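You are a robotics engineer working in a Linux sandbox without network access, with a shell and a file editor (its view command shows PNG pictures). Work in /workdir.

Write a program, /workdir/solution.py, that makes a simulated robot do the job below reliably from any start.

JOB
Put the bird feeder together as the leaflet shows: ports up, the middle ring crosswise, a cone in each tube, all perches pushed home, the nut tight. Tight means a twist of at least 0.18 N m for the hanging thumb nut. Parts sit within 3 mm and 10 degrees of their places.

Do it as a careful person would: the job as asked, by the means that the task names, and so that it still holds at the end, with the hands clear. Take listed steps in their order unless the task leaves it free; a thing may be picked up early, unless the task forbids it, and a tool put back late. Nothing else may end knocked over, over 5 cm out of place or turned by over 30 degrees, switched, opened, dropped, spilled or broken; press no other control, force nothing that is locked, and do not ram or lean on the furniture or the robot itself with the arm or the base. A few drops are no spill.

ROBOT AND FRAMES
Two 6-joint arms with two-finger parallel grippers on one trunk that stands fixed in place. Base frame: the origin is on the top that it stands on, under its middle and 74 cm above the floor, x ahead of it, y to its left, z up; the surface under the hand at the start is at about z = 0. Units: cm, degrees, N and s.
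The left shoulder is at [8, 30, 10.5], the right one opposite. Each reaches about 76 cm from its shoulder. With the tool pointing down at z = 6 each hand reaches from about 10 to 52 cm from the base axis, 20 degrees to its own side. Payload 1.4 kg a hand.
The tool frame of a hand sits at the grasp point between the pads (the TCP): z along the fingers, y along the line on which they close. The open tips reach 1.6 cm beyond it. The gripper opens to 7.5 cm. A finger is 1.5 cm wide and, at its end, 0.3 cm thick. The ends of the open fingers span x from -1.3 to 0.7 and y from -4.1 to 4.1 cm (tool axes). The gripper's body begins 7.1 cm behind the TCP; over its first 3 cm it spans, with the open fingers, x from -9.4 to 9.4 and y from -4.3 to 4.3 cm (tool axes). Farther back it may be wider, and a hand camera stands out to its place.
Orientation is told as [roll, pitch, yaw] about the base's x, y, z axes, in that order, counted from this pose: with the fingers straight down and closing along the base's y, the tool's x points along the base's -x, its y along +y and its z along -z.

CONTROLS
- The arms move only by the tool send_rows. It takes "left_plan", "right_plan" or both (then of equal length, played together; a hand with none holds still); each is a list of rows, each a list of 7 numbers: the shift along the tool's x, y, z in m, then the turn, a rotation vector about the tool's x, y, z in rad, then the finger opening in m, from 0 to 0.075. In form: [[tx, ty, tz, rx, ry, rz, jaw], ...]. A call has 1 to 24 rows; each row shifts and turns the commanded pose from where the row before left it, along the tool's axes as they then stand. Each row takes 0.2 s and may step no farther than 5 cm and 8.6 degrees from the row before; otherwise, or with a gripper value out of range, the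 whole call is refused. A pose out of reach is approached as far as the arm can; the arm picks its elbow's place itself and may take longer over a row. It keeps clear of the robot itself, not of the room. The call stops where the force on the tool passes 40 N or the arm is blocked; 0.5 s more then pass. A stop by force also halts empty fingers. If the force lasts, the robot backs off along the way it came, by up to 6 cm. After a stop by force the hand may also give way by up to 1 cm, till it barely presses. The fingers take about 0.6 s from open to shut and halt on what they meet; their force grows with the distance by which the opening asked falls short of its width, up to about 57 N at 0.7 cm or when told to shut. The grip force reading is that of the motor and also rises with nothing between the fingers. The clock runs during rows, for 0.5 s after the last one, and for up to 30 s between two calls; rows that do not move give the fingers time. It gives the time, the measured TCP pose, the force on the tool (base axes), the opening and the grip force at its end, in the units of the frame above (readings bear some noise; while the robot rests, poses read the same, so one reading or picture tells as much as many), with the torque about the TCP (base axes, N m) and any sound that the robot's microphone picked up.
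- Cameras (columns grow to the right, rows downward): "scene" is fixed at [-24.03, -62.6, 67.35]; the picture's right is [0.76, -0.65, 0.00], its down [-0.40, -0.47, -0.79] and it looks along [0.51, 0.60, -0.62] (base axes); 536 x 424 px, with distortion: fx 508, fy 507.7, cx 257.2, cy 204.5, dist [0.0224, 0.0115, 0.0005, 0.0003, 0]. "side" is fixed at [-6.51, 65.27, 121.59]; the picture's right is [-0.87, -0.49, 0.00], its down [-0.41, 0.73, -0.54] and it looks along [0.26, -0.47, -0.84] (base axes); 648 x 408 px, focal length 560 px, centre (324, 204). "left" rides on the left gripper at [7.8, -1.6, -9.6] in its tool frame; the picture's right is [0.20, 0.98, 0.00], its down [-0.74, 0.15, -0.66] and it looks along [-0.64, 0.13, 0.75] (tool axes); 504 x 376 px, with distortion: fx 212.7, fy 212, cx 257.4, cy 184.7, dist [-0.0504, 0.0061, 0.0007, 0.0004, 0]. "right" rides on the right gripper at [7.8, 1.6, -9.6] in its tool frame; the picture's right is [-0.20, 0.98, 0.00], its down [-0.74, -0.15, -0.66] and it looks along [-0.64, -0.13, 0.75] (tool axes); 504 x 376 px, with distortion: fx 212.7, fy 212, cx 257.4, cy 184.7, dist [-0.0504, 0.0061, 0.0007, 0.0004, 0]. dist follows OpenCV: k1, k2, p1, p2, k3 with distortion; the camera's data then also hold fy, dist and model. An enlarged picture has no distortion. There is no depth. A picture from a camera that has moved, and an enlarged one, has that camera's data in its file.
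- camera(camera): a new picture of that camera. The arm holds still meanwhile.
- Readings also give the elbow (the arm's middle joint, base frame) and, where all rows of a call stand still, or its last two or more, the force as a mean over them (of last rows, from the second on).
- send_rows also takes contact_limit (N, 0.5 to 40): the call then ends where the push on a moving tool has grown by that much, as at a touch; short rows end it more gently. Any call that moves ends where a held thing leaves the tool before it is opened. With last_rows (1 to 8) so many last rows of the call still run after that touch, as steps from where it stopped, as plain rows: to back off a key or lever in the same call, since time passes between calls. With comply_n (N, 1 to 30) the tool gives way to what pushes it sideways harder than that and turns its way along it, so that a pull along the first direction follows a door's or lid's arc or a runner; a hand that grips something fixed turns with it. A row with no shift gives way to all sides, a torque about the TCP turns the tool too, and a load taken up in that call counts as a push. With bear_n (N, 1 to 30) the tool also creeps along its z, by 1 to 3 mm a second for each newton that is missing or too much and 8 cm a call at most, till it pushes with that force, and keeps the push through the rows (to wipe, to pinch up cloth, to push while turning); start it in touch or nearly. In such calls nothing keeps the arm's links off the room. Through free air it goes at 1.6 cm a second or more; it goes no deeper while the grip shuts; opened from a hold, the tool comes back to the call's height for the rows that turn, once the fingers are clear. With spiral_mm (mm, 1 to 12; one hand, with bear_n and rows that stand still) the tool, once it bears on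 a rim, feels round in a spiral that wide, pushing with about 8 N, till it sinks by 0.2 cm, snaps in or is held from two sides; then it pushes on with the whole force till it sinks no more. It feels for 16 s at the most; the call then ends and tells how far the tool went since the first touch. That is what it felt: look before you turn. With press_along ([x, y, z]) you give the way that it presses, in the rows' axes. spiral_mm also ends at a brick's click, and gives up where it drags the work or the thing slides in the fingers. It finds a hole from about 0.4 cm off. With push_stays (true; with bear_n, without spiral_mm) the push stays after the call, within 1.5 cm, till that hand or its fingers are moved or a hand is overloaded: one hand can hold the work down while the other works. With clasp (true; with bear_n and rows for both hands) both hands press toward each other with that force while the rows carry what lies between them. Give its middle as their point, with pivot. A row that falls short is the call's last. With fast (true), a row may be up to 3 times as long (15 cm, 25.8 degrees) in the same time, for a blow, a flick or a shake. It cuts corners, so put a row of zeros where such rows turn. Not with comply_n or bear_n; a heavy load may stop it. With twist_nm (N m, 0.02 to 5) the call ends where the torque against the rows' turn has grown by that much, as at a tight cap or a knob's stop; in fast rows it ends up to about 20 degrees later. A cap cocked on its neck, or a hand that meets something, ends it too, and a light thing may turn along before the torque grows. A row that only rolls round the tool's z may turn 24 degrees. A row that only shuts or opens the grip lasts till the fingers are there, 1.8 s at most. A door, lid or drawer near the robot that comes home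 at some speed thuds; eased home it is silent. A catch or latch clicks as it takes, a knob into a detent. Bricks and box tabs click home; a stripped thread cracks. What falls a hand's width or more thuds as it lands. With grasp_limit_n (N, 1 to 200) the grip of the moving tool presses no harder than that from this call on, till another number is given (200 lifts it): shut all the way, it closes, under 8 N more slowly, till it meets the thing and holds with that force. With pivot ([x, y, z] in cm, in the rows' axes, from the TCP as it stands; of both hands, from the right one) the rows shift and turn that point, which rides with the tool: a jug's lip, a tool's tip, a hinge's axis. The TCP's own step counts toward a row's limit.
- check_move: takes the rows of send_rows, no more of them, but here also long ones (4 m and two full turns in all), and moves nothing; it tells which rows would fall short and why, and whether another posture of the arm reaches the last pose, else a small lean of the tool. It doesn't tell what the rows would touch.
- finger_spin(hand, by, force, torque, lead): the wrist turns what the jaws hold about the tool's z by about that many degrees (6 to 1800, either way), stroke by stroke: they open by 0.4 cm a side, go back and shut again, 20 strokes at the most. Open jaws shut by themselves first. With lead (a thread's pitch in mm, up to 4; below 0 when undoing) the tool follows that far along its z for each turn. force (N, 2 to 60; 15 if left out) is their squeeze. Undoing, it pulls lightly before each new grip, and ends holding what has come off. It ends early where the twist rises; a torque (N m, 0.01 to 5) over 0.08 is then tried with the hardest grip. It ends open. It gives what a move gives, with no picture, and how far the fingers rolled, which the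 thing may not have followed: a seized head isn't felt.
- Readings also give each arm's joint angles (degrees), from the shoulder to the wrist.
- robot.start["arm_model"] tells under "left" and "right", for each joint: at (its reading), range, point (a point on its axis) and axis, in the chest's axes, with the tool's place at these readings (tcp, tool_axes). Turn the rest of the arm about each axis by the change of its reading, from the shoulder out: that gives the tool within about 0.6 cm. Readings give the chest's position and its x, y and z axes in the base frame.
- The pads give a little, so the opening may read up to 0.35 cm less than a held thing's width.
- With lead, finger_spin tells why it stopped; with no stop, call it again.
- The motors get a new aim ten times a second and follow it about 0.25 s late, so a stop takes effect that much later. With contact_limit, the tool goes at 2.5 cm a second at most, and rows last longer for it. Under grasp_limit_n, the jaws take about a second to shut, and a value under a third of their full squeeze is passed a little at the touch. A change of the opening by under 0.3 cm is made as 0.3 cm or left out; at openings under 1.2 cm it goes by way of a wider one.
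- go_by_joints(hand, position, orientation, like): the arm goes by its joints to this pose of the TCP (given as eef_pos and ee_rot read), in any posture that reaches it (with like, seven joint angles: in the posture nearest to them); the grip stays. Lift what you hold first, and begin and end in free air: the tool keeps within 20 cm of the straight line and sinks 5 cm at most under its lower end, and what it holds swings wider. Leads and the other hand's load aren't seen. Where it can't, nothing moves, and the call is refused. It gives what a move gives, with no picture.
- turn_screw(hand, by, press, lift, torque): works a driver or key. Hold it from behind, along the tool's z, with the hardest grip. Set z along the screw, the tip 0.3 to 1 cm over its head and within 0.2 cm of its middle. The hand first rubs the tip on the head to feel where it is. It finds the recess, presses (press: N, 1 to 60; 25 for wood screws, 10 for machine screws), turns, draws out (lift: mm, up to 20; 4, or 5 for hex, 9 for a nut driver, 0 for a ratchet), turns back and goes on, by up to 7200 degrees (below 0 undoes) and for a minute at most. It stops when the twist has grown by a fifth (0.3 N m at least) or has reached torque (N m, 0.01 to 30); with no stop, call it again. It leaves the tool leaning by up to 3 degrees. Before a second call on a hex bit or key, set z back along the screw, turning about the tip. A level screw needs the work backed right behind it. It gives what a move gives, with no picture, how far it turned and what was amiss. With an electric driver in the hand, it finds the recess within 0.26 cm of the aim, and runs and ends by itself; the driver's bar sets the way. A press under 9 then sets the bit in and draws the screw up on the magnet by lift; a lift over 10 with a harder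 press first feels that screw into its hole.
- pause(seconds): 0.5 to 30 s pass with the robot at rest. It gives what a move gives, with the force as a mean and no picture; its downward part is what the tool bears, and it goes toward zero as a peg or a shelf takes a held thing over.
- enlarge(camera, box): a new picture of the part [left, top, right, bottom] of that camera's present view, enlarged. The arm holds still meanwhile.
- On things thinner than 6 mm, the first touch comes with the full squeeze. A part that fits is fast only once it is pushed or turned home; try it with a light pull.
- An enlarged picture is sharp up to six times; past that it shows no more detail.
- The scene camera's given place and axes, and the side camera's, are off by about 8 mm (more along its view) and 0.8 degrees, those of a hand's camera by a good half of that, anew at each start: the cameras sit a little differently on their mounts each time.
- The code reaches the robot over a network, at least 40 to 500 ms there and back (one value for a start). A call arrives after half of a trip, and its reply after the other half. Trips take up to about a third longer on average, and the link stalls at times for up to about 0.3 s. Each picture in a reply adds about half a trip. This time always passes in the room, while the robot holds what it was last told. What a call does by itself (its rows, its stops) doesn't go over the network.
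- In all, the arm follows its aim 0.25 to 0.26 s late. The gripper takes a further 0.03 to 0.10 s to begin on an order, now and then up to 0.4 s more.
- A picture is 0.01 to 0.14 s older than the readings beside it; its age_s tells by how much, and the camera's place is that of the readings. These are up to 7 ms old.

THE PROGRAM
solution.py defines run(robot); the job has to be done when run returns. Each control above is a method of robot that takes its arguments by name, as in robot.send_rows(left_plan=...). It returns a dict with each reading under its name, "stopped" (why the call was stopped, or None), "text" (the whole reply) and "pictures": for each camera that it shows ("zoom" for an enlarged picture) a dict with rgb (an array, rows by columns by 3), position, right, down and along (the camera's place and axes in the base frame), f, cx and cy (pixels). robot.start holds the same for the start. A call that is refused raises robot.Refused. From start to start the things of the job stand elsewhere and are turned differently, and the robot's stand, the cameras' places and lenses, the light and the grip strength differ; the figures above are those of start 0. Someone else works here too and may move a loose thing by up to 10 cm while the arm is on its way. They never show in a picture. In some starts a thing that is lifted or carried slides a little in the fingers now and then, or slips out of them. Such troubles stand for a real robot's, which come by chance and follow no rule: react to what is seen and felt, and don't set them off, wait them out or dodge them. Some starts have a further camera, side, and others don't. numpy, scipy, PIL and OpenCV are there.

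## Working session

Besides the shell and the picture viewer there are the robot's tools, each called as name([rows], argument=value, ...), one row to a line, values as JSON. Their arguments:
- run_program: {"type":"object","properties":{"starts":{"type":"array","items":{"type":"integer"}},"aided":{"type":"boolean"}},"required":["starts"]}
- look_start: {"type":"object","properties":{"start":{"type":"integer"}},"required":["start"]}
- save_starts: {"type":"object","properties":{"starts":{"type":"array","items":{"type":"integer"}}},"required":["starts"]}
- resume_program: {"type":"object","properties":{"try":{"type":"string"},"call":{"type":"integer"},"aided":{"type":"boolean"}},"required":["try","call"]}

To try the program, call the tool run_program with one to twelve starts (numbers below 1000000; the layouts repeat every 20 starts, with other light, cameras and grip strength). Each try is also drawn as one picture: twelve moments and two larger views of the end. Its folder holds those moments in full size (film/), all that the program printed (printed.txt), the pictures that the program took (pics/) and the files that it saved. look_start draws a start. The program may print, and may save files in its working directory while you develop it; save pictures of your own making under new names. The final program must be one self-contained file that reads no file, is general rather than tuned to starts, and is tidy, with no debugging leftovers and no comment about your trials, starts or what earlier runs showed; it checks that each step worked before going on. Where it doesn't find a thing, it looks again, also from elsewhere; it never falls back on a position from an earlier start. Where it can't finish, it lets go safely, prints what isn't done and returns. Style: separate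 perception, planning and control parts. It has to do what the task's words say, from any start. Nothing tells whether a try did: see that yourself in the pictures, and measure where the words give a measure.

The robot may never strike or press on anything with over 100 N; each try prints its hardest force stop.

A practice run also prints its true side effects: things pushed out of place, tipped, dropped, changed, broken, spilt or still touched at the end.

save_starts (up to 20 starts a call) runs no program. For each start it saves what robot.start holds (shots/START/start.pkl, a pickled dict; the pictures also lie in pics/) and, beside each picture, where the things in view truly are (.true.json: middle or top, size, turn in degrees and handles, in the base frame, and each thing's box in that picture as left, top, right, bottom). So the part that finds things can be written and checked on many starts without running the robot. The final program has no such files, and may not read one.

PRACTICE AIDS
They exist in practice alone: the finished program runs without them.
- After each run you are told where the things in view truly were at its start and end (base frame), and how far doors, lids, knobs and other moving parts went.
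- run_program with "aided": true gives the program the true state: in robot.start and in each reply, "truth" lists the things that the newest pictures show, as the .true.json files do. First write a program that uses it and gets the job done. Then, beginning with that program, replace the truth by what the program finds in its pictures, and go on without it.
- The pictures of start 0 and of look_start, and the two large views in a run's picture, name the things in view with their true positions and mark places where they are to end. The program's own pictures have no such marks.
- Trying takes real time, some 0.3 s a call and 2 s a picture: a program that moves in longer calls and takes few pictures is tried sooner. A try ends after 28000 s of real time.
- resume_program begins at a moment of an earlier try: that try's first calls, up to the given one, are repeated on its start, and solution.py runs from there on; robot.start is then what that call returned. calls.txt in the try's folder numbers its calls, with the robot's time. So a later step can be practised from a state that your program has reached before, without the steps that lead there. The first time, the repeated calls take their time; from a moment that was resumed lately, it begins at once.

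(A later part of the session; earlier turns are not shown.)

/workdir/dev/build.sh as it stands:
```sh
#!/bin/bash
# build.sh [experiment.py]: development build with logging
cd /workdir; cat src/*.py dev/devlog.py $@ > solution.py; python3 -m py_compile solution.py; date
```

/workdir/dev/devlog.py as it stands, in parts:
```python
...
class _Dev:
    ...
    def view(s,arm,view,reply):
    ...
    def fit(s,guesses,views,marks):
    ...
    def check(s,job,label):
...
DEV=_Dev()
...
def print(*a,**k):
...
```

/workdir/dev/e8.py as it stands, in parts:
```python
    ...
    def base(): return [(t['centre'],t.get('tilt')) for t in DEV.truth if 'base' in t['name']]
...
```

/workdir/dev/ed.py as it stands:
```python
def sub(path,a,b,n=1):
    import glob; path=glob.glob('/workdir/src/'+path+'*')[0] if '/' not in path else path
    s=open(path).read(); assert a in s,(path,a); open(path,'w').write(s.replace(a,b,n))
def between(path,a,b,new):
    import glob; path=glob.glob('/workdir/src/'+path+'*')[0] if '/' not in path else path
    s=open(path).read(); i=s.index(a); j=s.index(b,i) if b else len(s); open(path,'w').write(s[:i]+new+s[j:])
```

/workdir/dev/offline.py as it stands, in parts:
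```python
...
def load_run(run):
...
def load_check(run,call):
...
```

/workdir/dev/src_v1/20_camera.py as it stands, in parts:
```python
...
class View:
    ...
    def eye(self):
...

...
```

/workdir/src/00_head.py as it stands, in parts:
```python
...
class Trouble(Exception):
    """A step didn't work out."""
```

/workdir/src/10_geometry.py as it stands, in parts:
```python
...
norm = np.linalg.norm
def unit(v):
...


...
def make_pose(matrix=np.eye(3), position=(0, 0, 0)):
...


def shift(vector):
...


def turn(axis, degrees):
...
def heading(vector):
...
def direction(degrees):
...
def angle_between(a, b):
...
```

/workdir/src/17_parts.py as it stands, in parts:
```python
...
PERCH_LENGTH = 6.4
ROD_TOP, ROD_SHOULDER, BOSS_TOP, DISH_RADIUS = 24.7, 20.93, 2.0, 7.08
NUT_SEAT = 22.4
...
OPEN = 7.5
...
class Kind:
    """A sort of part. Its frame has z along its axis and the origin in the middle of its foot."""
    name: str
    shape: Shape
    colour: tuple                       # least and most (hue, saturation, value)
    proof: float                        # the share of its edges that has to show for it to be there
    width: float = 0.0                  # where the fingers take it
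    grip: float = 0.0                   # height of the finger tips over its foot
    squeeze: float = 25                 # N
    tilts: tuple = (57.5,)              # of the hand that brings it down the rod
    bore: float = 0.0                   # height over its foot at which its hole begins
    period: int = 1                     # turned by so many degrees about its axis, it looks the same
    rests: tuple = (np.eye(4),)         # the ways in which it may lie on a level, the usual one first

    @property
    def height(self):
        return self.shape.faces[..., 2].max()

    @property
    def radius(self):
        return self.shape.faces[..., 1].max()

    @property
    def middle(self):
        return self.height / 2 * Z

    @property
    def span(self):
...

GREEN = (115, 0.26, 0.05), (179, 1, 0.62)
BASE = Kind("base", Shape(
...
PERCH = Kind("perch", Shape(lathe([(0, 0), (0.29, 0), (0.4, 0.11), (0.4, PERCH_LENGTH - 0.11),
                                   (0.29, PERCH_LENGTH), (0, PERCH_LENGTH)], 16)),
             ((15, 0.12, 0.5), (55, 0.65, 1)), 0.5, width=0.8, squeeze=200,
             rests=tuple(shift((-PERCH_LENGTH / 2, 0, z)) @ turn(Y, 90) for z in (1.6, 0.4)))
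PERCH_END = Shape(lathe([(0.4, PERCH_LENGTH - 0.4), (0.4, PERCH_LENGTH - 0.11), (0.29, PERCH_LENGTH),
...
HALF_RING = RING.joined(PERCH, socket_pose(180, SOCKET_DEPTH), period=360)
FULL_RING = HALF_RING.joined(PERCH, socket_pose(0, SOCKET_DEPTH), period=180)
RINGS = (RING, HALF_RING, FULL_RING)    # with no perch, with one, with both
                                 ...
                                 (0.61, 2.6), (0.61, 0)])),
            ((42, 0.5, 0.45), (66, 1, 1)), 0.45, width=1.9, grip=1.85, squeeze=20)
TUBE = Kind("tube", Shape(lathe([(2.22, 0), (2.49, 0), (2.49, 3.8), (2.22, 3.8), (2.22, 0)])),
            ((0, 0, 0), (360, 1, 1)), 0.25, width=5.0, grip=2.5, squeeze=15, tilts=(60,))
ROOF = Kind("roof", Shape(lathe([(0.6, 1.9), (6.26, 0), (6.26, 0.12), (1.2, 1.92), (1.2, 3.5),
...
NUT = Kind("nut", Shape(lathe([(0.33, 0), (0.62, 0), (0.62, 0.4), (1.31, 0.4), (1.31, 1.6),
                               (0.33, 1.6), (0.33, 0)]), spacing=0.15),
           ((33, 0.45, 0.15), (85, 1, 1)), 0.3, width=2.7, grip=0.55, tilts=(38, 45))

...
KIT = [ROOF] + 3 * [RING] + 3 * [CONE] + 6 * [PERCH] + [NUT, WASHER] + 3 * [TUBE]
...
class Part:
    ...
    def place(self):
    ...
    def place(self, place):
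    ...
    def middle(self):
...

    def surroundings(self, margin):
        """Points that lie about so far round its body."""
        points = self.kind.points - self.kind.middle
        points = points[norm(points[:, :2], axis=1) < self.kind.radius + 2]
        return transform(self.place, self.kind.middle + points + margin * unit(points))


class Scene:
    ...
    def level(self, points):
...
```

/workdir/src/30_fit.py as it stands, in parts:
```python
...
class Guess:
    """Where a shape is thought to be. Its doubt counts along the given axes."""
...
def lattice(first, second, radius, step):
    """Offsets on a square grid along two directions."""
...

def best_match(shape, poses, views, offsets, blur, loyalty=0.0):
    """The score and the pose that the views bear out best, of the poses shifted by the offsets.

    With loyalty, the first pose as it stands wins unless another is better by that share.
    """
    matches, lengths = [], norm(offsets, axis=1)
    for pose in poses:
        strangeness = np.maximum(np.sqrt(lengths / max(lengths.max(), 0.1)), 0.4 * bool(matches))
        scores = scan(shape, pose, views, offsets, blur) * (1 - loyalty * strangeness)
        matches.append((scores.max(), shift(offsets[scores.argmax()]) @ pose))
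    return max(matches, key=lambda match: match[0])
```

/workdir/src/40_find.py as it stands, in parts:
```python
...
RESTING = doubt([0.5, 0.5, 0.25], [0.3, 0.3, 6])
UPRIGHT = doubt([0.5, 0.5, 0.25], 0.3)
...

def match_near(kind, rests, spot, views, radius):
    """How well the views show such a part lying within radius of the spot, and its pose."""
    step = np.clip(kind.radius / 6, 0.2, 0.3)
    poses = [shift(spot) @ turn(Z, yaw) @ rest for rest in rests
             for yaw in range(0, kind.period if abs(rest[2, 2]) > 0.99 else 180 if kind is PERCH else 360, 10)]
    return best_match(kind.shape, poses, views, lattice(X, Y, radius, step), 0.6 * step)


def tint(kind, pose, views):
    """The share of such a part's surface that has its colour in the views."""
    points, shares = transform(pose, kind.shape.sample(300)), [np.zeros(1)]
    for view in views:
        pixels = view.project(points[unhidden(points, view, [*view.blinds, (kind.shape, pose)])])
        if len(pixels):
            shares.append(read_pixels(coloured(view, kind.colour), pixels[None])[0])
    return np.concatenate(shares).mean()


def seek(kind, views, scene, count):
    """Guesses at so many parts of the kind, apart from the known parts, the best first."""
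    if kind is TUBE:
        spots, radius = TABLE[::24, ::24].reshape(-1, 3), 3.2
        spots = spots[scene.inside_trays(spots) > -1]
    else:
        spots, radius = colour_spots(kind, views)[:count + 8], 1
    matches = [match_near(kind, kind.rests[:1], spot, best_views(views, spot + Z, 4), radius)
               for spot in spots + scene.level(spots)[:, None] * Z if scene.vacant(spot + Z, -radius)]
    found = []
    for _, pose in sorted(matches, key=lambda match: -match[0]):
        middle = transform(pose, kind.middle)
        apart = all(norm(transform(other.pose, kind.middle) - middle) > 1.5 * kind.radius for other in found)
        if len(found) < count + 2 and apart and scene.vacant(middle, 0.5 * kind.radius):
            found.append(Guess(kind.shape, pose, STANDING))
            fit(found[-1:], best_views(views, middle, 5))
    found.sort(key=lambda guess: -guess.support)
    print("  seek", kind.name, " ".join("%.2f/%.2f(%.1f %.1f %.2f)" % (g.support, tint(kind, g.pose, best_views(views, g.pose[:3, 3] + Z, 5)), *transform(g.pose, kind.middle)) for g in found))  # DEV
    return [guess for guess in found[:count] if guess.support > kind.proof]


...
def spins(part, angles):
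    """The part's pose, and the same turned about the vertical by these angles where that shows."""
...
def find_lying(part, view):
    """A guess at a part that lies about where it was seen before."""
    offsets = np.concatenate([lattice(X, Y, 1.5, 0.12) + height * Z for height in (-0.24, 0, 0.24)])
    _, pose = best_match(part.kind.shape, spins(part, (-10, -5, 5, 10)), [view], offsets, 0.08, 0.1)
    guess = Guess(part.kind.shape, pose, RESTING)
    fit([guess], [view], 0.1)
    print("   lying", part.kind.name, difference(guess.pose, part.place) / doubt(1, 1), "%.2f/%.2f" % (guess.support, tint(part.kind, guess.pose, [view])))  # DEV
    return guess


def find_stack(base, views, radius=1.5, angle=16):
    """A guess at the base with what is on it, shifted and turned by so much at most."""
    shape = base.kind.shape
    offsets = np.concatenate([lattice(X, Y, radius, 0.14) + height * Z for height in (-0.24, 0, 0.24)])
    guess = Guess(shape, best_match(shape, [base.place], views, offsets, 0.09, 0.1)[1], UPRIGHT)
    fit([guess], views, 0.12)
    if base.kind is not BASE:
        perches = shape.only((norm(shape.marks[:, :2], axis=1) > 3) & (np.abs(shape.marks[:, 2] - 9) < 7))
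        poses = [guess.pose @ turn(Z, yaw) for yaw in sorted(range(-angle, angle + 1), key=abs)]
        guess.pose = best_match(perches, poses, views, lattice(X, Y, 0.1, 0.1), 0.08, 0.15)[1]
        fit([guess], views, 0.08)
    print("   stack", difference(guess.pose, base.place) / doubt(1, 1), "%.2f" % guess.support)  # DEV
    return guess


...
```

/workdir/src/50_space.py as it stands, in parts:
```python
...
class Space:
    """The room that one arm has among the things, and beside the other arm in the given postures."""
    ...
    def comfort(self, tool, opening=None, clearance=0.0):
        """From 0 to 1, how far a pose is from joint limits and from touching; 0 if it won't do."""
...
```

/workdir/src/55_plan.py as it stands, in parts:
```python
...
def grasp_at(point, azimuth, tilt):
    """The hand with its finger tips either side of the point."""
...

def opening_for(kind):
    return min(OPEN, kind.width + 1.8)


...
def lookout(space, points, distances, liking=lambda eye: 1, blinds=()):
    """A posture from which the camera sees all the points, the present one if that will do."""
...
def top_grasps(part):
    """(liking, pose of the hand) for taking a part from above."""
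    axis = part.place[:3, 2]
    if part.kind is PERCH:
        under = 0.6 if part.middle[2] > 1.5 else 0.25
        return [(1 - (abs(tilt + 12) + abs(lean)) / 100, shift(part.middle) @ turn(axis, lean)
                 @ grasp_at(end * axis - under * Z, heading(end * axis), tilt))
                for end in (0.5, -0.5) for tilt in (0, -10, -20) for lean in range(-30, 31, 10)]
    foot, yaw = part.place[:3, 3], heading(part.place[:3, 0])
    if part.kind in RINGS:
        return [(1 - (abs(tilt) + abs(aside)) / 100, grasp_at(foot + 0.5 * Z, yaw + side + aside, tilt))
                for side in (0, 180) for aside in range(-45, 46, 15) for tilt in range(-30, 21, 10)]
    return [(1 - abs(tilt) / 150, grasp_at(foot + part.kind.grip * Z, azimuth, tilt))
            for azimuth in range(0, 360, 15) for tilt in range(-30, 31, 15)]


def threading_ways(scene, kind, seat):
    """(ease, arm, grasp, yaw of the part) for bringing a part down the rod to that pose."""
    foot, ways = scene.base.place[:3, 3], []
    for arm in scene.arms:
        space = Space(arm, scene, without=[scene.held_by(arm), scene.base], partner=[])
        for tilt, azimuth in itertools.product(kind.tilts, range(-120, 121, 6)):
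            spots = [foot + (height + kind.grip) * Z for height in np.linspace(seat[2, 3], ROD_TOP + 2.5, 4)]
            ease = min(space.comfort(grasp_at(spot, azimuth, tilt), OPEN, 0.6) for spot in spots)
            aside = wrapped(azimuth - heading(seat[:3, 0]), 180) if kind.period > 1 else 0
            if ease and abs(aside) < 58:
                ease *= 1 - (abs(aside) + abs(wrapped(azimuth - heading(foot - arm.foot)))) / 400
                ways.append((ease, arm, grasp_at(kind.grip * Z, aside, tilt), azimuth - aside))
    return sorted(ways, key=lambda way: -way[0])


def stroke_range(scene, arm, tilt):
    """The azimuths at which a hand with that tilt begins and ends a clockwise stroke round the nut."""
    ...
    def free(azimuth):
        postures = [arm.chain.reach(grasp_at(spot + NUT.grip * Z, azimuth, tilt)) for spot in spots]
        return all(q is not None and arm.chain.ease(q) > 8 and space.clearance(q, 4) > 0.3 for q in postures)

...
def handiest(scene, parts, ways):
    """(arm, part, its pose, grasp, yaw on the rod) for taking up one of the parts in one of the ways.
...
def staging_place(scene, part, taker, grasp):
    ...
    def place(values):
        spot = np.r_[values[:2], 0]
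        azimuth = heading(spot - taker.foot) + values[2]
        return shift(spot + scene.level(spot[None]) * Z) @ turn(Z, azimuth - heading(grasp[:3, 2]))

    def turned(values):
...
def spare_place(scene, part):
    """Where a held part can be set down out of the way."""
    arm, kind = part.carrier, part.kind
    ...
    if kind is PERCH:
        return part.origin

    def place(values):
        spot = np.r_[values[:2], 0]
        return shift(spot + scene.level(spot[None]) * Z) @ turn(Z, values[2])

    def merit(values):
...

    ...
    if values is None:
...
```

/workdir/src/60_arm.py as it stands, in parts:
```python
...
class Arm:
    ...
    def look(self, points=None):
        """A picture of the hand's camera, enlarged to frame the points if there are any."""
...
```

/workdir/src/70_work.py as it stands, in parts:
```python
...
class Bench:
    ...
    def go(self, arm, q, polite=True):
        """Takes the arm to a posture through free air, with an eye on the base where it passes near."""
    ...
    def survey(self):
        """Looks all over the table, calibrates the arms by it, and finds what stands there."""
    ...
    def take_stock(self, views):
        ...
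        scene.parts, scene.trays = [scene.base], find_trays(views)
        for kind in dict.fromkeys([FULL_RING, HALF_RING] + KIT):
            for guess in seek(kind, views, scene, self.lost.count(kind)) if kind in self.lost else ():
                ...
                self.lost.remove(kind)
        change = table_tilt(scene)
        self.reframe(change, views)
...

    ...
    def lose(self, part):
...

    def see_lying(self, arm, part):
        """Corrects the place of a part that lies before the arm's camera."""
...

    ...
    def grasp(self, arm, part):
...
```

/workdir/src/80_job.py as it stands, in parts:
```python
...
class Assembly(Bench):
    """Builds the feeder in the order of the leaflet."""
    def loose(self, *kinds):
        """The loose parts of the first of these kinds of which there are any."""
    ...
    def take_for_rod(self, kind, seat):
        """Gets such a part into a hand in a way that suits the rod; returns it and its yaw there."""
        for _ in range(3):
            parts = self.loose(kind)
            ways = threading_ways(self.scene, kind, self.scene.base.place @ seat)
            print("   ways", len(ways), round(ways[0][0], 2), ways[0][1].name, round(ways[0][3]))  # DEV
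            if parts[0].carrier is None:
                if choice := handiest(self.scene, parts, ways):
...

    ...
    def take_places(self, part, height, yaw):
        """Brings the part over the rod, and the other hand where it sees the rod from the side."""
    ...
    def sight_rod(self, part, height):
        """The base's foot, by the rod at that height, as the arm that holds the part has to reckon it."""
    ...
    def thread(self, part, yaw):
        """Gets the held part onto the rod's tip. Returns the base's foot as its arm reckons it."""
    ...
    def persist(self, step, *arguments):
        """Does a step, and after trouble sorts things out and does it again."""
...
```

View /workdir/dev/m.png

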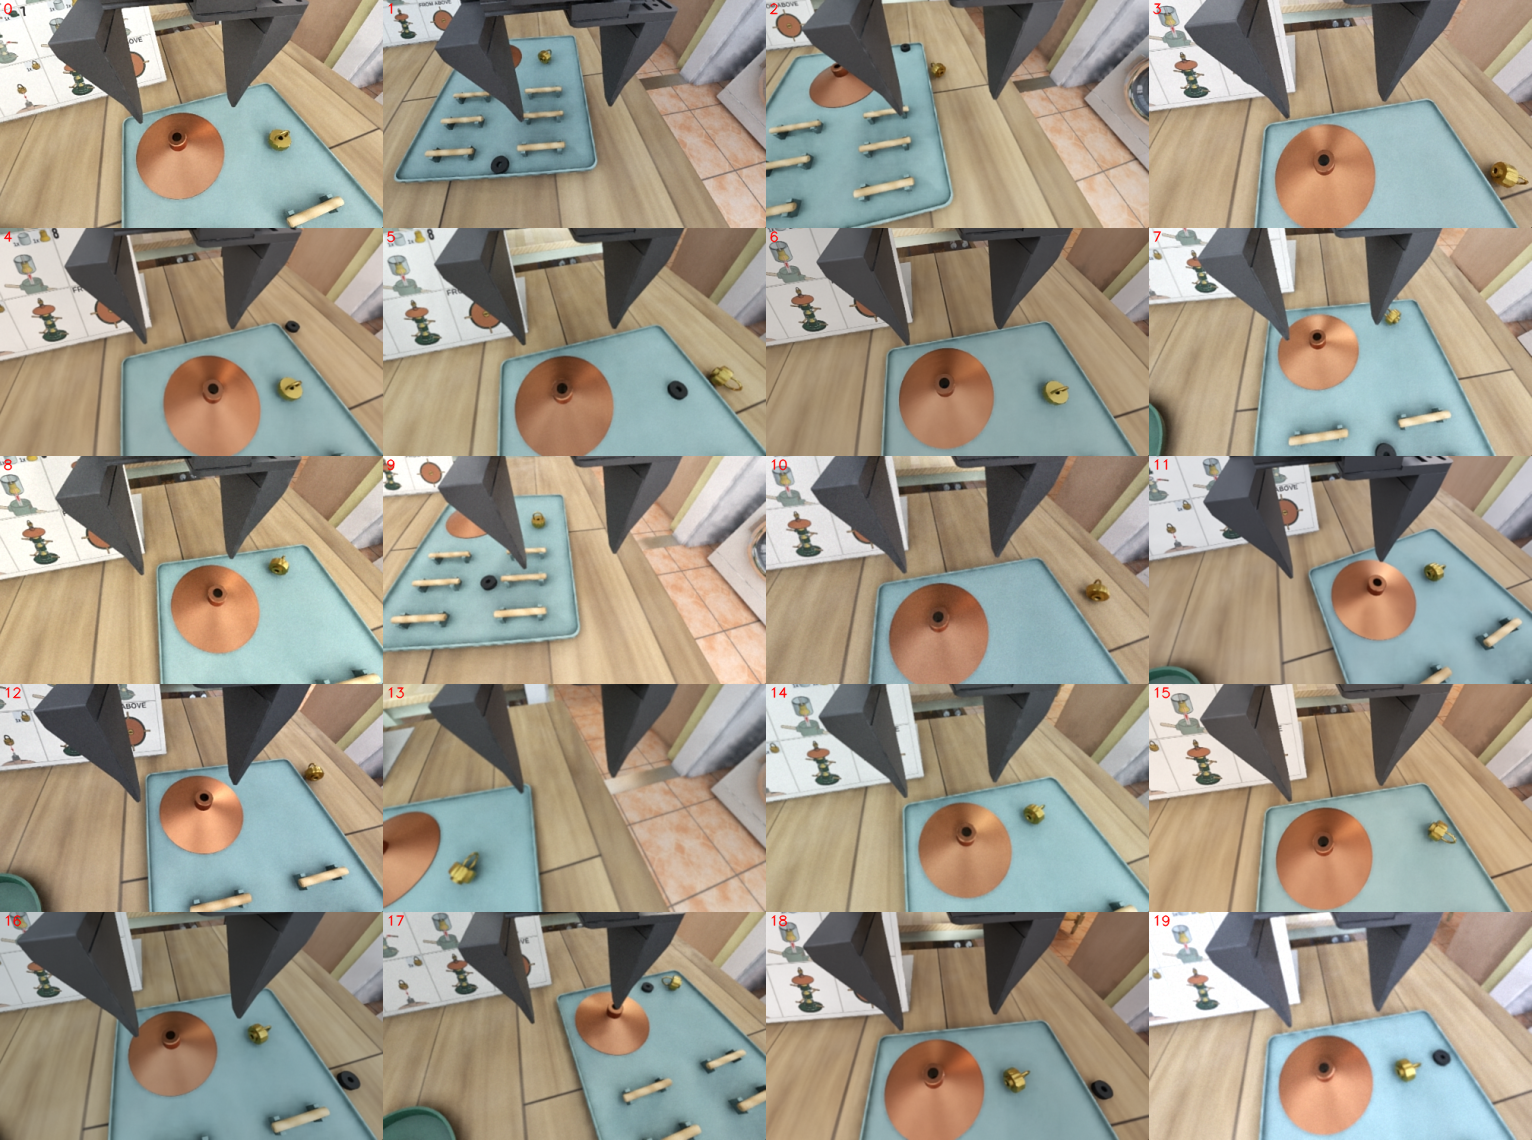

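```bash
cd /workdir/dev
python3 - <<'E'
from ed import *
sub('17','''    squeeze: float''','''    bite: float = 0.0                   # how far they reach past its axis
    squeeze: float''')
sub('17','''GREEN = (115''','''def on_side(length, height, lean=90):
    """The pose of a part that lies on its side with its middle so high over the origin."""
    return shift(height * Z) @ turn(Y, lean) @ shift(-length / 2 * Z)


GREEN = (115''')
sub('17','''rests=tuple(shift((-PERCH_LENGTH / 2, 0, z)) @ turn(Y, 90) for z in (1.6, 0.4)))''','''rests=(on_side(PERCH_LENGTH, 1.6), on_side(PERCH_LENGTH, 0.4)))''')
sub('17','''width=1.9, grip=1.85, squeeze=20)''','''width=1.9, grip=1.85, squeeze=20,
            rests=(np.eye(4), on_side(2.6, 1.22, 103)))''')
sub('17','''squeeze=15, tilts=(60,))''','''squeeze=15, tilts=(60,),
            rests=(np.eye(4), on_side(3.8, 2.5)))''')
sub('17','''0.3, width=2.7, grip=0.55, tilts=(38, 45))''','''0.35, width=2.7, grip=0.35, bite=0.45, tilts=(45, 60, 70, 80),
           rests=(np.eye(4), on_side(1.6, 1.31)))''')
between('40','def match_near','def tint','''def ways_to_lie(kind, rests, spot):
    return [shift(spot) @ turn(Z, yaw) @ rest for rest in rests
            for yaw in range(0, kind.period if rest[2, 2] == 1 else 180 if kind in (PERCH, TUBE) else 360, 10)]


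def match_near(kind, rests, spot, views, radius):
    """How well the views show such a part lying within radius of the spot, and its pose."""
    step = np.clip(kind.radius / 6, 0.2, 0.3)
    return best_match(kind.shape, ways_to_lie(kind, rests, spot), views, lattice(X, Y, radius, step), 0.6 * step)


def find_resting(kind, spot, views):
    """A guess, from close views, at the way in which such a part lies near the spot."""
    matches = [best_match(kind.shape, [pose], views, slab(1.8, 0.15), 0.1) for pose in ways_to_lie(kind, kind.rests, spot)]
    guesses = [Guess(kind.shape, pose, RESTING) for _, pose in sorted(matches, key=lambda match: -match[0])[:8]]
    for guess in guesses:
        fit([guess], views)
    print("   resting", [(round(heading(g.pose[:3, 2])) if g.pose[2, 2] < 0.9 else "up", round(float(g.support), 2)) for g in guesses])  # DEV
    return max(guesses, key=lambda guess: guess.support)


''')
sub('40','match_near(kind, kind.rests[:1], spot,','match_near(kind, kind.rests, spot,')
sub('40','''    offsets = np.concatenate([lattice(X, Y, 1.5, 0.12) + height * Z for height in (-0.24, 0, 0.24)])
    _, pose = best_match(part.kind.shape, spins(part, (-10, -5, 5, 10)), [view], offsets, 0.08, 0.1)''','''    _, pose = best_match(part.kind.shape, spins(part, (-10, -5, 5, 10)), [view], slab(1.5, 0.12), 0.08, 0.1)''')
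sub('40','''    offsets = np.concatenate([lattice(X, Y, radius, 0.14) + height * Z for height in (-0.24, 0, 0.24)])
    guess = Guess(shape, best_match(shape, [base.place], views, offsets, 0.09, 0.1)[1], UPRIGHT)''','''    guess = Guess(shape, best_match(shape, [base.place], views, slab(radius, 0.14), 0.09, 0.1)[1], UPRIGHT)''')
sub('30','''def best_match''','''def slab(radius, step):
    """Offsets on three level grids, close over each other."""
    return np.concatenate([lattice(X, Y, radius, step) + height * Z for height in (-0.24, 0, 0.24)])


def best_match''')
sub('55','''def opening_for''','''def grasp_of(kind, azimuth, tilt, foot=(0, 0, 0)):
    """The hand that holds such a part upright with its foot there."""
    return grasp_at(foot + kind.grip * Z + kind.bite * direction(azimuth), azimuth, tilt)


def opening_for''')
sub('55','''    if part.kind in RINGS:
        return [(1 - (abs(tilt) + abs(aside))''','''    if abs(axis[2]) < 0.9:
        return [(1 - (abs(tilt) + abs(lean)) / 100, shift(part.middle) @ turn(axis, lean)
                 @ grasp_at(0.3 * axis - 0.5 * Z, heading(end * axis), tilt))
                for end in (1, -1) for tilt in (0, 15, -15) for lean in range(-30, 31, 15)]
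    if part.kind in RINGS:
        return [(1 - (abs(tilt) + abs(aside))''')
sub('55','''grasp_at(foot + part.kind.grip * Z, azimuth, tilt))
            for azimuth in range(0, 360, 15)''','''grasp_at(foot + part.kind.grip * Z, azimuth, tilt))
            for azimuth in range(0, 360, 15)''')
sub('55','''            spots = [foot + (height + kind.grip) * Z for height in np.linspace(seat[2, 3], ROD_TOP + 2.5, 4)]
            ease = min(space.comfort(grasp_at(spot, azimuth, tilt), OPEN, 0.6) for spot in spots)
''','''            ease = min(space.comfort(grasp_of(kind, azimuth, tilt, foot + height * Z), OPEN, 0.6)
                       for height in np.linspace(seat[2, 3], ROD_TOP + 2.5, 4))
''')
sub('55','grasp_at(kind.grip * Z, aside, tilt), azimuth - aside','grasp_of(kind, aside, tilt), azimuth - aside')
sub('55','grasp_at(spot + NUT.grip * Z, azimuth, tilt)','grasp_of(NUT, azimuth, tilt, spot)')
sub('55','''        return shift(spot + scene.level(spot[None]) * Z) @ turn(Z, azimuth - heading(grasp[:3, 2]))
''','''        return shift(spot + scene.level(spot[None]) * Z) @ turn(Z, azimuth - heading(grasp[:3, 2])) @ part.rest
''')
sub('55','''        return shift(spot + scene.level(spot[None]) * Z) @ turn(Z, values[2])
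''','''        return shift(spot + scene.level(spot[None]) * Z) @ turn(Z, values[2]) @ lying
''')
sub('55','''        return part.origin
''','''        return part.origin
    lying = make_pose(part.origin[:3, :3], part.rest[:3, 3] * Z)
''')
sub('17','''    def surroundings(self''','''    @property
    def rest(self):
        """The way in which it lay when it was picked up."""
        return min(self.kind.rests, key=lambda rest: abs(rest[2, 2] - self.origin[2, 2]))

    def surroundings(self''')
sub('70','''    def see_lying(self''','''    def inspect(self, part):
        """Takes a close look from two sides at how a part lies."""
        arm, views = min(self.arms, key=lambda arm: norm(arm.foot - part.middle)), []

        def liking(eye):
            novelty = min([40] + [angle_between(eye - part.middle, view.eye - part.middle) for view in views])
            return unit(eye - part.middle)[2] * (novelty / 40) ** 2

        for _ in range(2):
            self.go(arm, lookout(Space(arm, self.scene), part.middle + lattice(X, Y, 2, 2), (18, 28), liking))
            views.append(arm.look(part.surroundings(2.5)))
        guess = find_resting(part.kind, part.middle * (1, 1, 0) + self.scene.level(part.middle[None]) * Z, views)
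        if guess.support < part.kind.proof:
            self.lose(part)
            raise Trouble(f"the {part.kind.name} isn't where it was")
        part.pose = guess.pose

    def see_lying(self''')
sub('80','''            parts = self.loose(kind)
''','''            parts = self.loose(kind)
            if kind is NUT:
                self.inspect(parts[0])
''')
E
cat > e14.py <<'E'
def main(robot):
    b=Assembly(robot); b.survey(); b.persist(b.square_up); b.step=2; DEV.check(b,'step2'); sc=b.scene
    nut,yaw=b.take_for_rod(NUT,shift(NUT_SEAT*Z)); arm=nut.carrier
    tilt=angle_between(nut.pose[:3,2],-Z); first,last=stroke_range(sc,arm,tilt); print('tilt',tilt,first,last)
    b.take_places(nut,NUT_SEAT,first)
    b.nut,b.yaw,b.last=nut,first,last
    b.foot=b.thread(nut,first)
    b.sight_rod(nut,ROD_TOP)
    DEV.check(b,'nut')
E
./build.sh dev/e14.py; cat > t34.py <<'E'
from offline import *
L=load_run('019_start5'); b=load_check('019_start5',89); V=[v for v in L['views'] if v.call<=64 and v.hand]
sc=b.scene; sc.parts=[sc.base]
for kind in dict.fromkeys(KIT):
    t=time.time()
    for g in seek(kind,V,sc,KIT.count(kind)): sc.parts.append(Part(kind,g.pose))
    print(round(time.time()-t,1))
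nut=[p for p in sc.parts if p.kind is NUT][0]; ways=threading_ways(sc,NUT,sc.base.place@shift(22.4*Z)); m=nut.middle
for a in range(0,360,30):
    nut.pose=shift(m*(1,1,0))@turn(Z,a)@NUT.rests[1]; c=handiest(sc,[nut],ways); print(a,c and angle_between(c[3][:3,2],-Z).round())
E
python3 t34.py
```

```text
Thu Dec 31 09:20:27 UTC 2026
  seek roof 0.27/0.80(36.5 -28.5 1.98) 0.08/0.45(62.9 -63.6 1.80)
1.2
  seek ring 0.53/0.77(19.2 35.2 1.85) 0.50/0.74(39.1 34.8 1.79) 0.43/0.72(29.1 35.0 1.72)
2.0
  seek cone 0.59/0.50(29.2 17.1 1.37) 0.53/0.48(39.1 17.0 1.28) 0.52/0.40(19.1 17.1 1.68)
1.6
  seek perch 0.60/0.49(15.4 -27.5 1.00) 0.56/0.48(20.5 -39.3 2.03) 0.55/0.43(50.5 13.5 0.46) 0.54/0.48(20.6 -27.5 0.78) 0.51/0.38(4.8 -56.5 0.33) 0.47/0.29(15.8 -39.4 0.79) 0.30/0.05(62.8 73.4 1.63) 0.30/0.13(26.3 -69.6 1.64)
3.9
  seek nut 0.29/0.43(33.4 -47.6 1.35)
0.8
  seek washer 0.37/0.14(21.4 -73.8 0.43) 0.30/0.46(34.0 -42.4 0.59) 0.21/0.31(19.9 -67.4 0.42)
0.8
  seek tube 0.43/1.00(29.0 24.8 2.06) 0.39/1.00(19.3 24.6 2.33) 0.36/1.00(26.8 12.3 2.48) 0.36/1.00(19.3 12.6 2.41) 0.35/1.00(39.2 24.7 2.14)
22.2Traceback (most recent call last):
  File "/workdir/dev/t34.py", line 8, in <module>
    nut=[p for p in sc.parts if p.kind is NUT][0]; ways=threading_ways(sc,NUT,sc.base.place@shift(22.4*Z)); m=nut.middle
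        ~~~~~~~~~~~~~~~~~~~~~~~~~~~~~~~~~~~~~~^^^
IndexError: list index out of range
```

```bash
cd /workdir/dev; python3 - <<'E'
from ed import *
sub('40','def seek(kind, views, scene, count):','def seek(kind, rests, views, scene, count):')
sub('40','match_near(kind, kind.rests, spot,','match_near(kind, rests, spot,')
between('70','        for kind in dict.fromkeys([FULL_RING','        change = table_tilt','''        for anyhow, kind in itertools.product((False, True), dict.fromkeys([FULL_RING, HALF_RING] + KIT)):
            rests = kind.rests if anyhow or kind is NUT else kind.rests[:1]
            for guess in seek(kind, rests, views, scene, self.lost.count(kind)) if kind in self.lost else ():
                scene.parts.append(Part(kind, guess.pose))
                self.lost.remove(kind)
''')
E
sed -i 's/^sc=b.scene; sc.parts/b.reframe(np.eye(4),V); sc=b.scene; sc.parts/; s/seek(kind,V/seek(kind,kind.rests if kind is NUT else kind.rests[:1],V/' t34.py; python3 t34.py; ./build.sh dev/e14.py
```

```text
  seek roof 0.79/0.93(38.9 -28.0 1.97) 0.21/0.23(57.4 -18.2 1.88)
1.0
  seek ring 0.61/0.83(20.3 35.1 1.92) 0.60/0.81(40.3 35.0 1.95) 0.55/0.72(30.3 35.0 1.95)
1.9
  seek cone 0.77/0.56(40.3 17.3 1.63) 0.76/0.53(30.3 17.4 1.70) 0.76/0.50(20.2 17.5 1.64) 0.31/0.24(35.3 -49.0 1.24)
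1.0
  seek perch 0.85/0.62(27.3 -27.3 2.03) 0.85/0.61(27.4 -39.9 1.97) 0.84/0.68(17.3 -27.4 1.96) 0.83/0.70(22.4 -39.9 1.89) 0.81/0.68(17.4 -39.9 1.90) 0.79/0.61(22.3 -27.4 1.99) 0.49/0.83(52.2 11.8 1.53) 0.38/0.91(3.9 23.6 1.64)
2.3
  seek nut 0.50/0.87(35.6 -49.0 1.37)
0.7
  seek washer 0.73/0.72(35.7 -42.5 0.60) 0.25/0.02(13.0 -63.8 0.25) 0.20/0.00(7.5 -51.9 0.39)
0.7
  seek tube 0.54/1.00(20.2 24.9 2.33) 0.51/1.00(40.3 24.8 2.37) 0.47/1.00(30.3 24.8 2.34) 0.19/1.00(16.7 16.4 1.99) 0.16/1.00(44.4 16.1 1.99)
2.2
   handiest left 0.0 -60
0 None
   handiest left 0.0 -60
30 None
   handiest right 0.42 54
60 70.0
   handiest right 0.28 54
90 70.0
   handiest left 0.0 -60
120 None
   handiest left 0.0 -60
150 None
   handiest left 0.0 -60
180 None
   handiest left 0.0 -60
210 None
   handiest right 0.49 54
240 60.0
   handiest right 0.62 54
270 80.0
   handiest right 0.46 54
300 80.0
   handiest left 0.0 -60
330 None
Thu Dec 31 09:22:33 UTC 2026
```

run_program(starts=[25,22,33,21,37,28], aided=true)

```text
start 25: the program ran to its end; ended at 196 s after 100 calls; force stops 0; side effects: none; picture: runs/022_start25/film.png
truly, at the start (base frame, cm): bird feeder base middle [26.0, -3.0, 12.4], turned -90.0 degrees; port ring middle [39.5, 34.7, 1.9], turned -90.0 degrees; yellow seed cone middle [39.5, 17.1, 1.7], turned -90.0 degrees; clear seed tube middle [39.5, 24.5, 2.3], turned -90.0 degrees; wooden perch middle [26.6, -27.3, 2.0], turned -90.0 degrees; wooden perch middle [26.6, -39.7, 2.0], turned -90.0 degrees; port ring middle [29.5, 34.7, 1.9], turned -90.0 degrees; yellow seed cone middle [29.5, 17.1, 1.7], turned -90.0 degrees; clear seed tube middle [29.5, 24.5, 2.3], turned -90.0 degrees; wooden perch middle [21.6, -27.3, 2.0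], turned -90.0 degrees; wooden perch middle [21.6, -39.7, 2.0], turned -90.0 degrees; port ring middle [19.5, 34.7, 1.9], turned -90.0 degrees; yellow seed cone middle [19.5, 17.1, 1.7], turned -90.0 degrees; clear seed tube middle [19.5, 24.5, 2.3], turned -90.0 degrees; wooden perch middle [16.6, -27.3, 2.0], turned -90.0 degrees; wooden perch middle [16.6, -39.7, 2.0], turned -90.0 degrees
truly, at the end (base frame, cm): bird feeder base middle [26.0, -3.0, 12.4], turned -90.0 degrees; port ring middle [39.5, 34.7, 1.9], turned -90.0 degrees; yellow seed cone middle [39.5, 17.1, 1.7], turned -90.0 degrees; clear seed tube middle [39.5, 24.5, 2.3], turned -90.0 degrees; wooden perch middle [26.6, -27.3, 2.0], turned -90.0 degrees; wooden perch middle [26.6, -39.7, 2.0], turned -90.0 degrees; port ring middle [29.5, 34.7, 1.9], turned -90.0 degrees; yellow seed cone middle [29.5, 17.1, 1.7], turned -90.0 degrees; clear seed tube middle [29.5, 24.5, 2.3], turned -90.0 degrees; wooden perch middle [21.6, -27.3, 2.0], turned -90.0 degrees; wooden perch middle [21.6, -39.7, 2.0], turned -90.0 degrees; port ring middle [19.5, 34.7, 1.9], turned -90.0 degrees; yellow seed cone middle [19.5, 17.1, 1.7], turned -90.0 degrees; clear seed tube middle [19.5, 24.5, 2.3], turned -90.0 degrees; wooden perch middle [16.6, -27.3, 2.0], turned -90.0 degrees; wooden perch middle [16.6, -39.7, 2.0], turned -90.0 degrees
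== call 92 step2 t=175 real 309
 987, in inspect
    raise Trouble(f"the {part.kind.name} isn't where it was")
<run_path>.Trouble: the nut isn't where it was

real 330 cpu 76 calls 100 pics 50

start 22: the program ran to its end; ended at 328 s after 159 calls; force stops 0; side effects: none; picture: runs/022_start22/film.png
truly, at the start (base frame, cm): bird feeder base middle [26.0, -8.0, 12.4], turned -90.0 degrees; port ring middle [38.4, 31.2, 1.9], turned -88.0 degrees; yellow seed cone middle [38.9, 13.6, 1.7], turned -88.0 degrees; clear seed tube middle [38.7, 21.0, 2.3], turned -88.0 degrees; wooden perch middle [26.6, -32.3, 2.0], turned -90.0 degrees; wooden perch middle [26.6, -44.7, 2.0], turned -90.0 degrees; port ring middle [28.4, 31.0, 1.9], turned -88.0 degrees; yellow seed cone middle [28.9, 13.4, 1.7], turned -88.0 degrees; clear seed tube middle [28.7, 20.8, 2.3], turned -88.0 degrees; wooden perch middle [21.6, -32.3, 2.0], turned -90.0 degrees; wooden perch middle [21.6, -44.7, 2.0], turned -90.0 degrees; port ring middle [18.4, 30.7, 1.9], turned -88.0 degrees; yellow seed cone middle [18.9, 13.1, 1.7], turned -88.0 degrees; clear seed tube middle [18.7, 20.5, 2.3], turned -88.0 degrees; wooden perch middle [16.6, -32.3, 2.0], turned -90.0 degrees; wooden perch middle [16.6, -44.7, 2.0], turned -90.0 degrees
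truly, at the end (base frame, cm): bird feeder base middle [26.0, -8.0, 12.4], turned -90.0 degrees; port ring middle [38.4, 31.2, 1.9], turned -88.0 degrees; yellow seed cone middle [38.9, 13.6, 1.7], turned -88.0 degrees; clear seed tube middle [38.7, 21.0, 2.3], turned -88.0 degrees; wooden perch middle [26.6, -32.3, 2.0], turned -90.0 degrees; wooden perch middle [26.6, -44.7, 2.0], turned -90.0 degrees; port ring middle [28.4, 31.0, 1.9], turned -88.0 degrees; yellow seed cone middle [28.9, 13.4, 1.7], turned -88.0 degrees; clear seed tube middle [28.7, 20.8, 2.3], turned -88.0 degrees; wooden perch middle [21.6, -32.3, 2.0], turned -90.0 degrees; wooden perch middle [21.6, -44.7, 2.0], turned -90.0 degrees; port ring middle [18.4, 30.7, 1.9], turned -88.0 degrees; yellow seed cone middle [18.9, 13.1, 1.7], turned -88.0 degrees; clear seed tube middle [18.7, 20.5, 2.3], turned -88.0 degrees; wooden perch middle [16.6, -32.3, 2.0], turned -90.0 degrees; wooden perch middle [16.6, -44.7, 2.0], turned -90.0 degrees
== call 95 step2 t=188 real 329
  go
    raise Trouble(f"no fitting posture for the {arm.name} arm")
<run_path>.Trouble: no fitting posture for the left arm

real 527 cpu 128 calls 159 pics 66

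start 33: the program ran to its end; ended at 228 s after 108 calls; force stops 0; side effects: bf nut is still touched; picture: runs/022_start33/film.png
truly, at the start (base frame, cm): bird feeder base middle [31.0, 22.0, 12.4], turned -90.0 degrees; port ring middle [42.7, 59.7, 1.9], turned -91.0 degrees; yellow seed cone middle [42.6, 42.1, 1.7], turned -91.0 degrees; clear seed tube middle [42.6, 49.5, 2.3], turned -91.0 degrees; wooden perch middle [31.0, -4.8, 2.0], turned -93.0 degrees; wooden perch middle [30.4, -17.2, 2.0], turned -93.0 degrees; port ring middle [32.7, 59.8, 1.9], turned -91.0 degrees; yellow seed cone middle [32.6, 42.2, 1.7], turned -91.0 degrees; clear seed tube middle [32.6, 49.6, 2.3], turned -91.0 degrees; wooden perch middle [26.0, -4.6, 2.0], turned -93.0 degrees; wooden perch middle [25.4, -16.9, 2.0], turned -93.0 degrees; port ring middle [22.7, 59.9, 1.9], turned -91.0 degrees; yellow seed cone middle [22.6, 42.3, 1.7], turned -91.0 degrees; clear seed tube middle [22.6, 49.7, 2.3], turned -91.0 degrees; wooden perch middle [21.0, -4.3, 2.0], turned -93.0 degrees; wooden perch middle [20.4, -16.7, 2.0], turned -93.0 degrees
truly, at the end (base frame, cm): bird feeder base middle [31.0, 22.0, 12.4], turned -90.0 degrees; port ring middle [42.7, 59.7, 1.9], turned -91.0 degrees; yellow seed cone middle [42.6, 42.1, 1.7], turned -91.0 degrees; clear seed tube middle [42.6, 49.5, 2.3], turned -91.0 degrees; wooden perch middle [31.0, -4.8, 2.0], turned -93.0 degrees; wooden perch middle [30.4, -17.2, 2.0], turned -93.0 degrees; port ring middle [32.7, 59.8, 1.9], turned -91.0 degrees; yellow seed cone middle [32.6, 42.2, 1.7], turned -91.0 degrees; clear seed tube middle [32.6, 49.6, 2.3], turned -91.0 degrees; wooden perch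 middle [26.0, -4.6, 2.0], turned -93.0 degrees; wooden perch middle [25.4, -17.0, 2.0], turned -93.0 degrees; port ring middle [22.7, 59.9, 1.9], turned -91.0 degrees; yellow seed cone middle [22.6, 42.3, 1.7], turned -91.0 degrees; clear seed tube middle [22.6, 49.7, 2.3], turned -91.0 degrees; wooden perch middle [21.0, -4.3, 2.0], turned -93.0 degrees; wooden perch middle [20.4, -16.7, 2.0], turned -93.0 degrees
== call 92 step2 t=192 real 306
 way
    raise Trouble(f"no fitting posture for the {arm.name} arm")
<run_path>.Trouble: no fitting posture for the right arm

real 343 cpu 76 calls 108 pics 52

start 21: the program ran to its end; ended at 265 s after 153 calls; force stops 0; side effects: bf nut is still touched; picture: runs/022_start21/film.png
truly, at the start (base frame, cm): bird feeder base middle [31.0, -8.0, 12.4], turned -90.0 degrees; port ring middle [43.2, 30.2, 1.9], turned -92.0 degrees; yellow seed cone middle [42.7, 12.6, 1.7], turned -92.0 degrees; clear seed tube middle [42.9, 20.0, 2.3], turned -92.0 degrees; wooden perch middle [32.8, -36.6, 2.0], turned -96.0 degrees; wooden perch middle [31.5, -48.9, 2.0], turned -96.0 degrees; port ring middle [33.2, 30.5, 1.9], turned -92.0 degrees; yellow seed cone middle [32.7, 12.9, 1.7], turned -92.0 degrees; clear seed tube middle [32.9, 20.3, 2.3], turned -92.0 degrees; wooden perch middle [27.8, -36.1, 2.0], turned -96.0 degrees; wooden perch middle [26.5, -48.4, 2.0], turned -96.0 degrees; port ring middle [23.2, 30.8, 1.9], turned -92.0 degrees; yellow seed cone middle [22.7, 13.2, 1.7], turned -92.0 degrees; clear seed tube middle [22.9, 20.6, 2.3], turned -92.0 degrees; wooden perch middle [22.8, -35.6, 2.0], turned -96.0 degrees; wooden perch middle [21.6, -47.9, 2.0], turned -96.0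 degrees
truly, at the end (base frame, cm): bird feeder base middle [38.8, -10.1, 12.4], turned -90.0 degrees; port ring middle [43.2, 30.2, 1.9], turned -92.0 degrees; yellow seed cone middle [42.7, 12.6, 1.7], turned -92.0 degrees; clear seed tube middle [42.9, 20.0, 2.3], turned -92.0 degrees; wooden perch middle [32.8, -36.6, 2.0], turned -96.0 degrees; wooden perch middle [31.5, -48.9, 2.0], turned -96.0 degrees; port ring middle [33.2, 30.5, 1.9], turned -92.0 degrees; yellow seed cone middle [32.7, 12.9, 1.7], turned -92.0 degrees; clear seed tube middle [32.9, 20.3, 2.3], turned -92.0 degrees; wooden perch middle [27.8, -36.1, 2.0], turned -96.0 degrees; wooden perch middle [26.5, -48.4, 2.0], turned -96.0 degrees; port ring middle [23.2, 30.8, 1.9], turned -92.0 degrees; yellow seed cone middle [22.7, 13.2, 1.7], turned -92.0 degrees; clear seed tube middle [22.9, 20.6, 2.3], turned -92.0 degrees; wooden perch middle [22.8, -35.6, 2.0], turned -96.0 degrees; wooden perch middle [21.6, -47.9, 2.0], turned -96.0 degrees
== call 153 nut t=265 real 421
 1.15 [0.57 0.72] [-0.   -0.02  0.    0.04 -0.04  0.02]
   rel [ 0.01 -0.01 24.89] [0.25 0.18]
== call 153 nut t=265 real 421
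real 421 cpu 103 calls 153 pics 66

start 37: the program ran to its end; ended at 290 s after 129 calls; force stops 0; side effects: bf nut is still touched; picture: runs/022_start37/film.png
truly, at the start (base frame, cm): bird feeder base middle [31.0, -8.0, 12.4], turned -90.0 degrees; port ring middle [42.4, 30.8, 1.9], turned -89.0 degrees; yellow seed cone middle [42.8, 13.2, 1.7], turned -89.0 degrees; clear seed tube middle [42.7, 20.6, 2.3], turned -89.0 degrees; wooden perch middle [32.9, -36.8, 2.0], turned -89.0 degrees; wooden perch middle [33.2, -49.2, 2.0], turned -89.0 degrees; port ring middle [32.5, 30.6, 1.9], turned -89.0 degrees; yellow seed cone middle [32.8, 13.0, 1.7], turned -89.0 degrees; clear seed tube middle [32.7, 20.4, 2.3], turned -89.0 degrees; wooden perch middle [27.9, -37.0, 2.0], turned -89.0 degrees; wooden perch middle [28.2, -49.4, 2.0], turned -89.0 degrees; port ring middle [22.5, 30.4, 1.9], turned -89.0 degrees; yellow seed cone middle [22.8, 12.8, 1.7], turned -89.0 degrees; clear seed tube middle [22.7, 20.2, 2.3], turned -89.0 degrees; wooden perch middle [22.9, -37.1, 2.0], turned -89.0 degrees; wooden perch middle [23.2, -49.5, 2.0], turned -89.0 degrees
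truly, at the end (base frame, cm): bird feeder base middle [31.0, -8.0, 12.4], turned -90.0 degrees; port ring middle [42.4, 30.8, 1.9], turned -89.0 degrees; yellow seed cone middle [42.8, 13.2, 1.7], turned -89.0 degrees; clear seed tube middle [42.7, 20.6, 2.3], turned -89.0 degrees; wooden perch middle [32.9, -36.8, 2.0], turned -89.0 degrees; wooden perch middle [33.2, -49.2, 2.0], turned -89.0 degrees; port ring middle [32.5, 30.6, 1.9], turned -89.0 degrees; yellow seed cone middle [32.8, 13.0, 1.7], turned -89.0 degrees; clear seed tube middle [32.7, 20.4, 2.3], turned -89.0 degrees; wooden perch middle [27.9, -37.0, 2.0], turned -89.0 degrees; wooden perch middle [28.2, -49.4, 2.0], turned -89.0 degrees; port ring middle [22.5, 30.4, 1.9], turned -89.0 degrees; yellow seed cone middle [22.8, 12.8, 1.7], turned -89.0 degrees; clear seed tube middle [22.7, 20.2, 2.3], turned -89.0 degrees; wooden perch middle [22.9, -37.1, 2.0], turned -89.0 degrees; wooden perch middle [23.2, -49.5, 2.0], turned -89.0 degrees
== call 129 nut t=288 real 432
  0.98 [0.59 0.72] [ 0.01 -0.08 -0.05 -0.89 -0.15  0.18]
   rel [ 0.05  0.12 24.89] [0.01 1.11]
== call 129 nut t=288 real 432
real 432 cpu 82 calls 129 pics 61

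start 28: the program ran to its end; ended at 224 s after 127 calls; force stops 0; side effects: bf nut is still touched; picture: runs/022_start28/film.png
truly, at the start (base frame, cm): bird feeder base middle [26.0, -3.0, 12.4], turned -90.0 degrees; port ring middle [39.5, 34.7, 1.9], turned -90.0 degrees; yellow seed cone middle [39.5, 17.1, 1.7], turned -90.0 degrees; clear seed tube middle [39.5, 24.5, 2.3], turned -90.0 degrees; wooden perch middle [27.9, -31.7, 2.0], turned -94.0 degrees; wooden perch middle [27.0, -44.0, 2.0], turned -94.0 degrees; port ring middle [29.5, 34.7, 1.9], turned -90.0 degrees; yellow seed cone middle [29.5, 17.1, 1.7], turned -90.0 degrees; clear seed tube middle [29.5, 24.5, 2.3], turned -90.0 degrees; wooden perch middle [22.9, -31.3, 2.0], turned -94.0 degrees; wooden perch middle [22.0, -43.7, 2.0], turned -94.0 degrees; port ring middle [19.5, 34.7, 1.9], turned -90.0 degrees; yellow seed cone middle [19.5, 17.1, 1.7], turned -90.0 degrees; clear seed tube middle [19.5, 24.5, 2.3], turned -90.0 degrees; wooden perch middle [17.9, -30.9, 2.0], turned -94.0 degrees; wooden perch middle [17.0, -43.3, 2.0], turned -94.0 degrees
truly, at the end (base frame, cm): bird feeder base middle [26.0, -3.0, 12.4], turned -90.0 degrees; port ring middle [39.5, 34.7, 1.9], turned -90.0 degrees; yellow seed cone middle [39.5, 17.1, 1.7], turned -90.0 degrees; clear seed tube middle [39.5, 24.5, 2.3], turned -90.0 degrees; wooden perch middle [27.9, -31.7, 2.0], turned -94.0 degrees; wooden perch middle [27.0, -44.0, 2.0], turned -94.0 degrees; port ring middle [29.5, 34.7, 1.9], turned -90.0 degrees; yellow seed cone middle [29.5, 17.1, 1.7], turned -90.0 degrees; clear seed tube middle [29.5, 24.5, 2.3], turned -90.0 degrees; wooden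 perch middle [22.9, -31.3, 2.0], turned -94.0 degrees; wooden perch middle [22.0, -43.7, 2.0], turned -94.0 degrees; port ring middle [19.5, 34.7, 1.9], turned -90.0 degrees; yellow seed cone middle [19.5, 17.1, 1.7], turned -90.0 degrees; clear seed tube middle [19.5, 24.5, 2.3], turned -90.0 degrees; wooden perch middle [17.9, -30.9, 2.0], turned -94.0 degrees; wooden perch middle [17.0, -43.3, 2.0], turned -94.0 degrees
== call 127 nut t=223 real 380
  1.18 [0.56 0.69] [ 0.02 -0.05 -0.04 -0.68  0.43 -0.86]
   rel [-0.07 -0.05 25.02] [0.54 0.98]
== call 127 nut t=223 real 380
real 380 cpu 86 calls 127 pics 62
```

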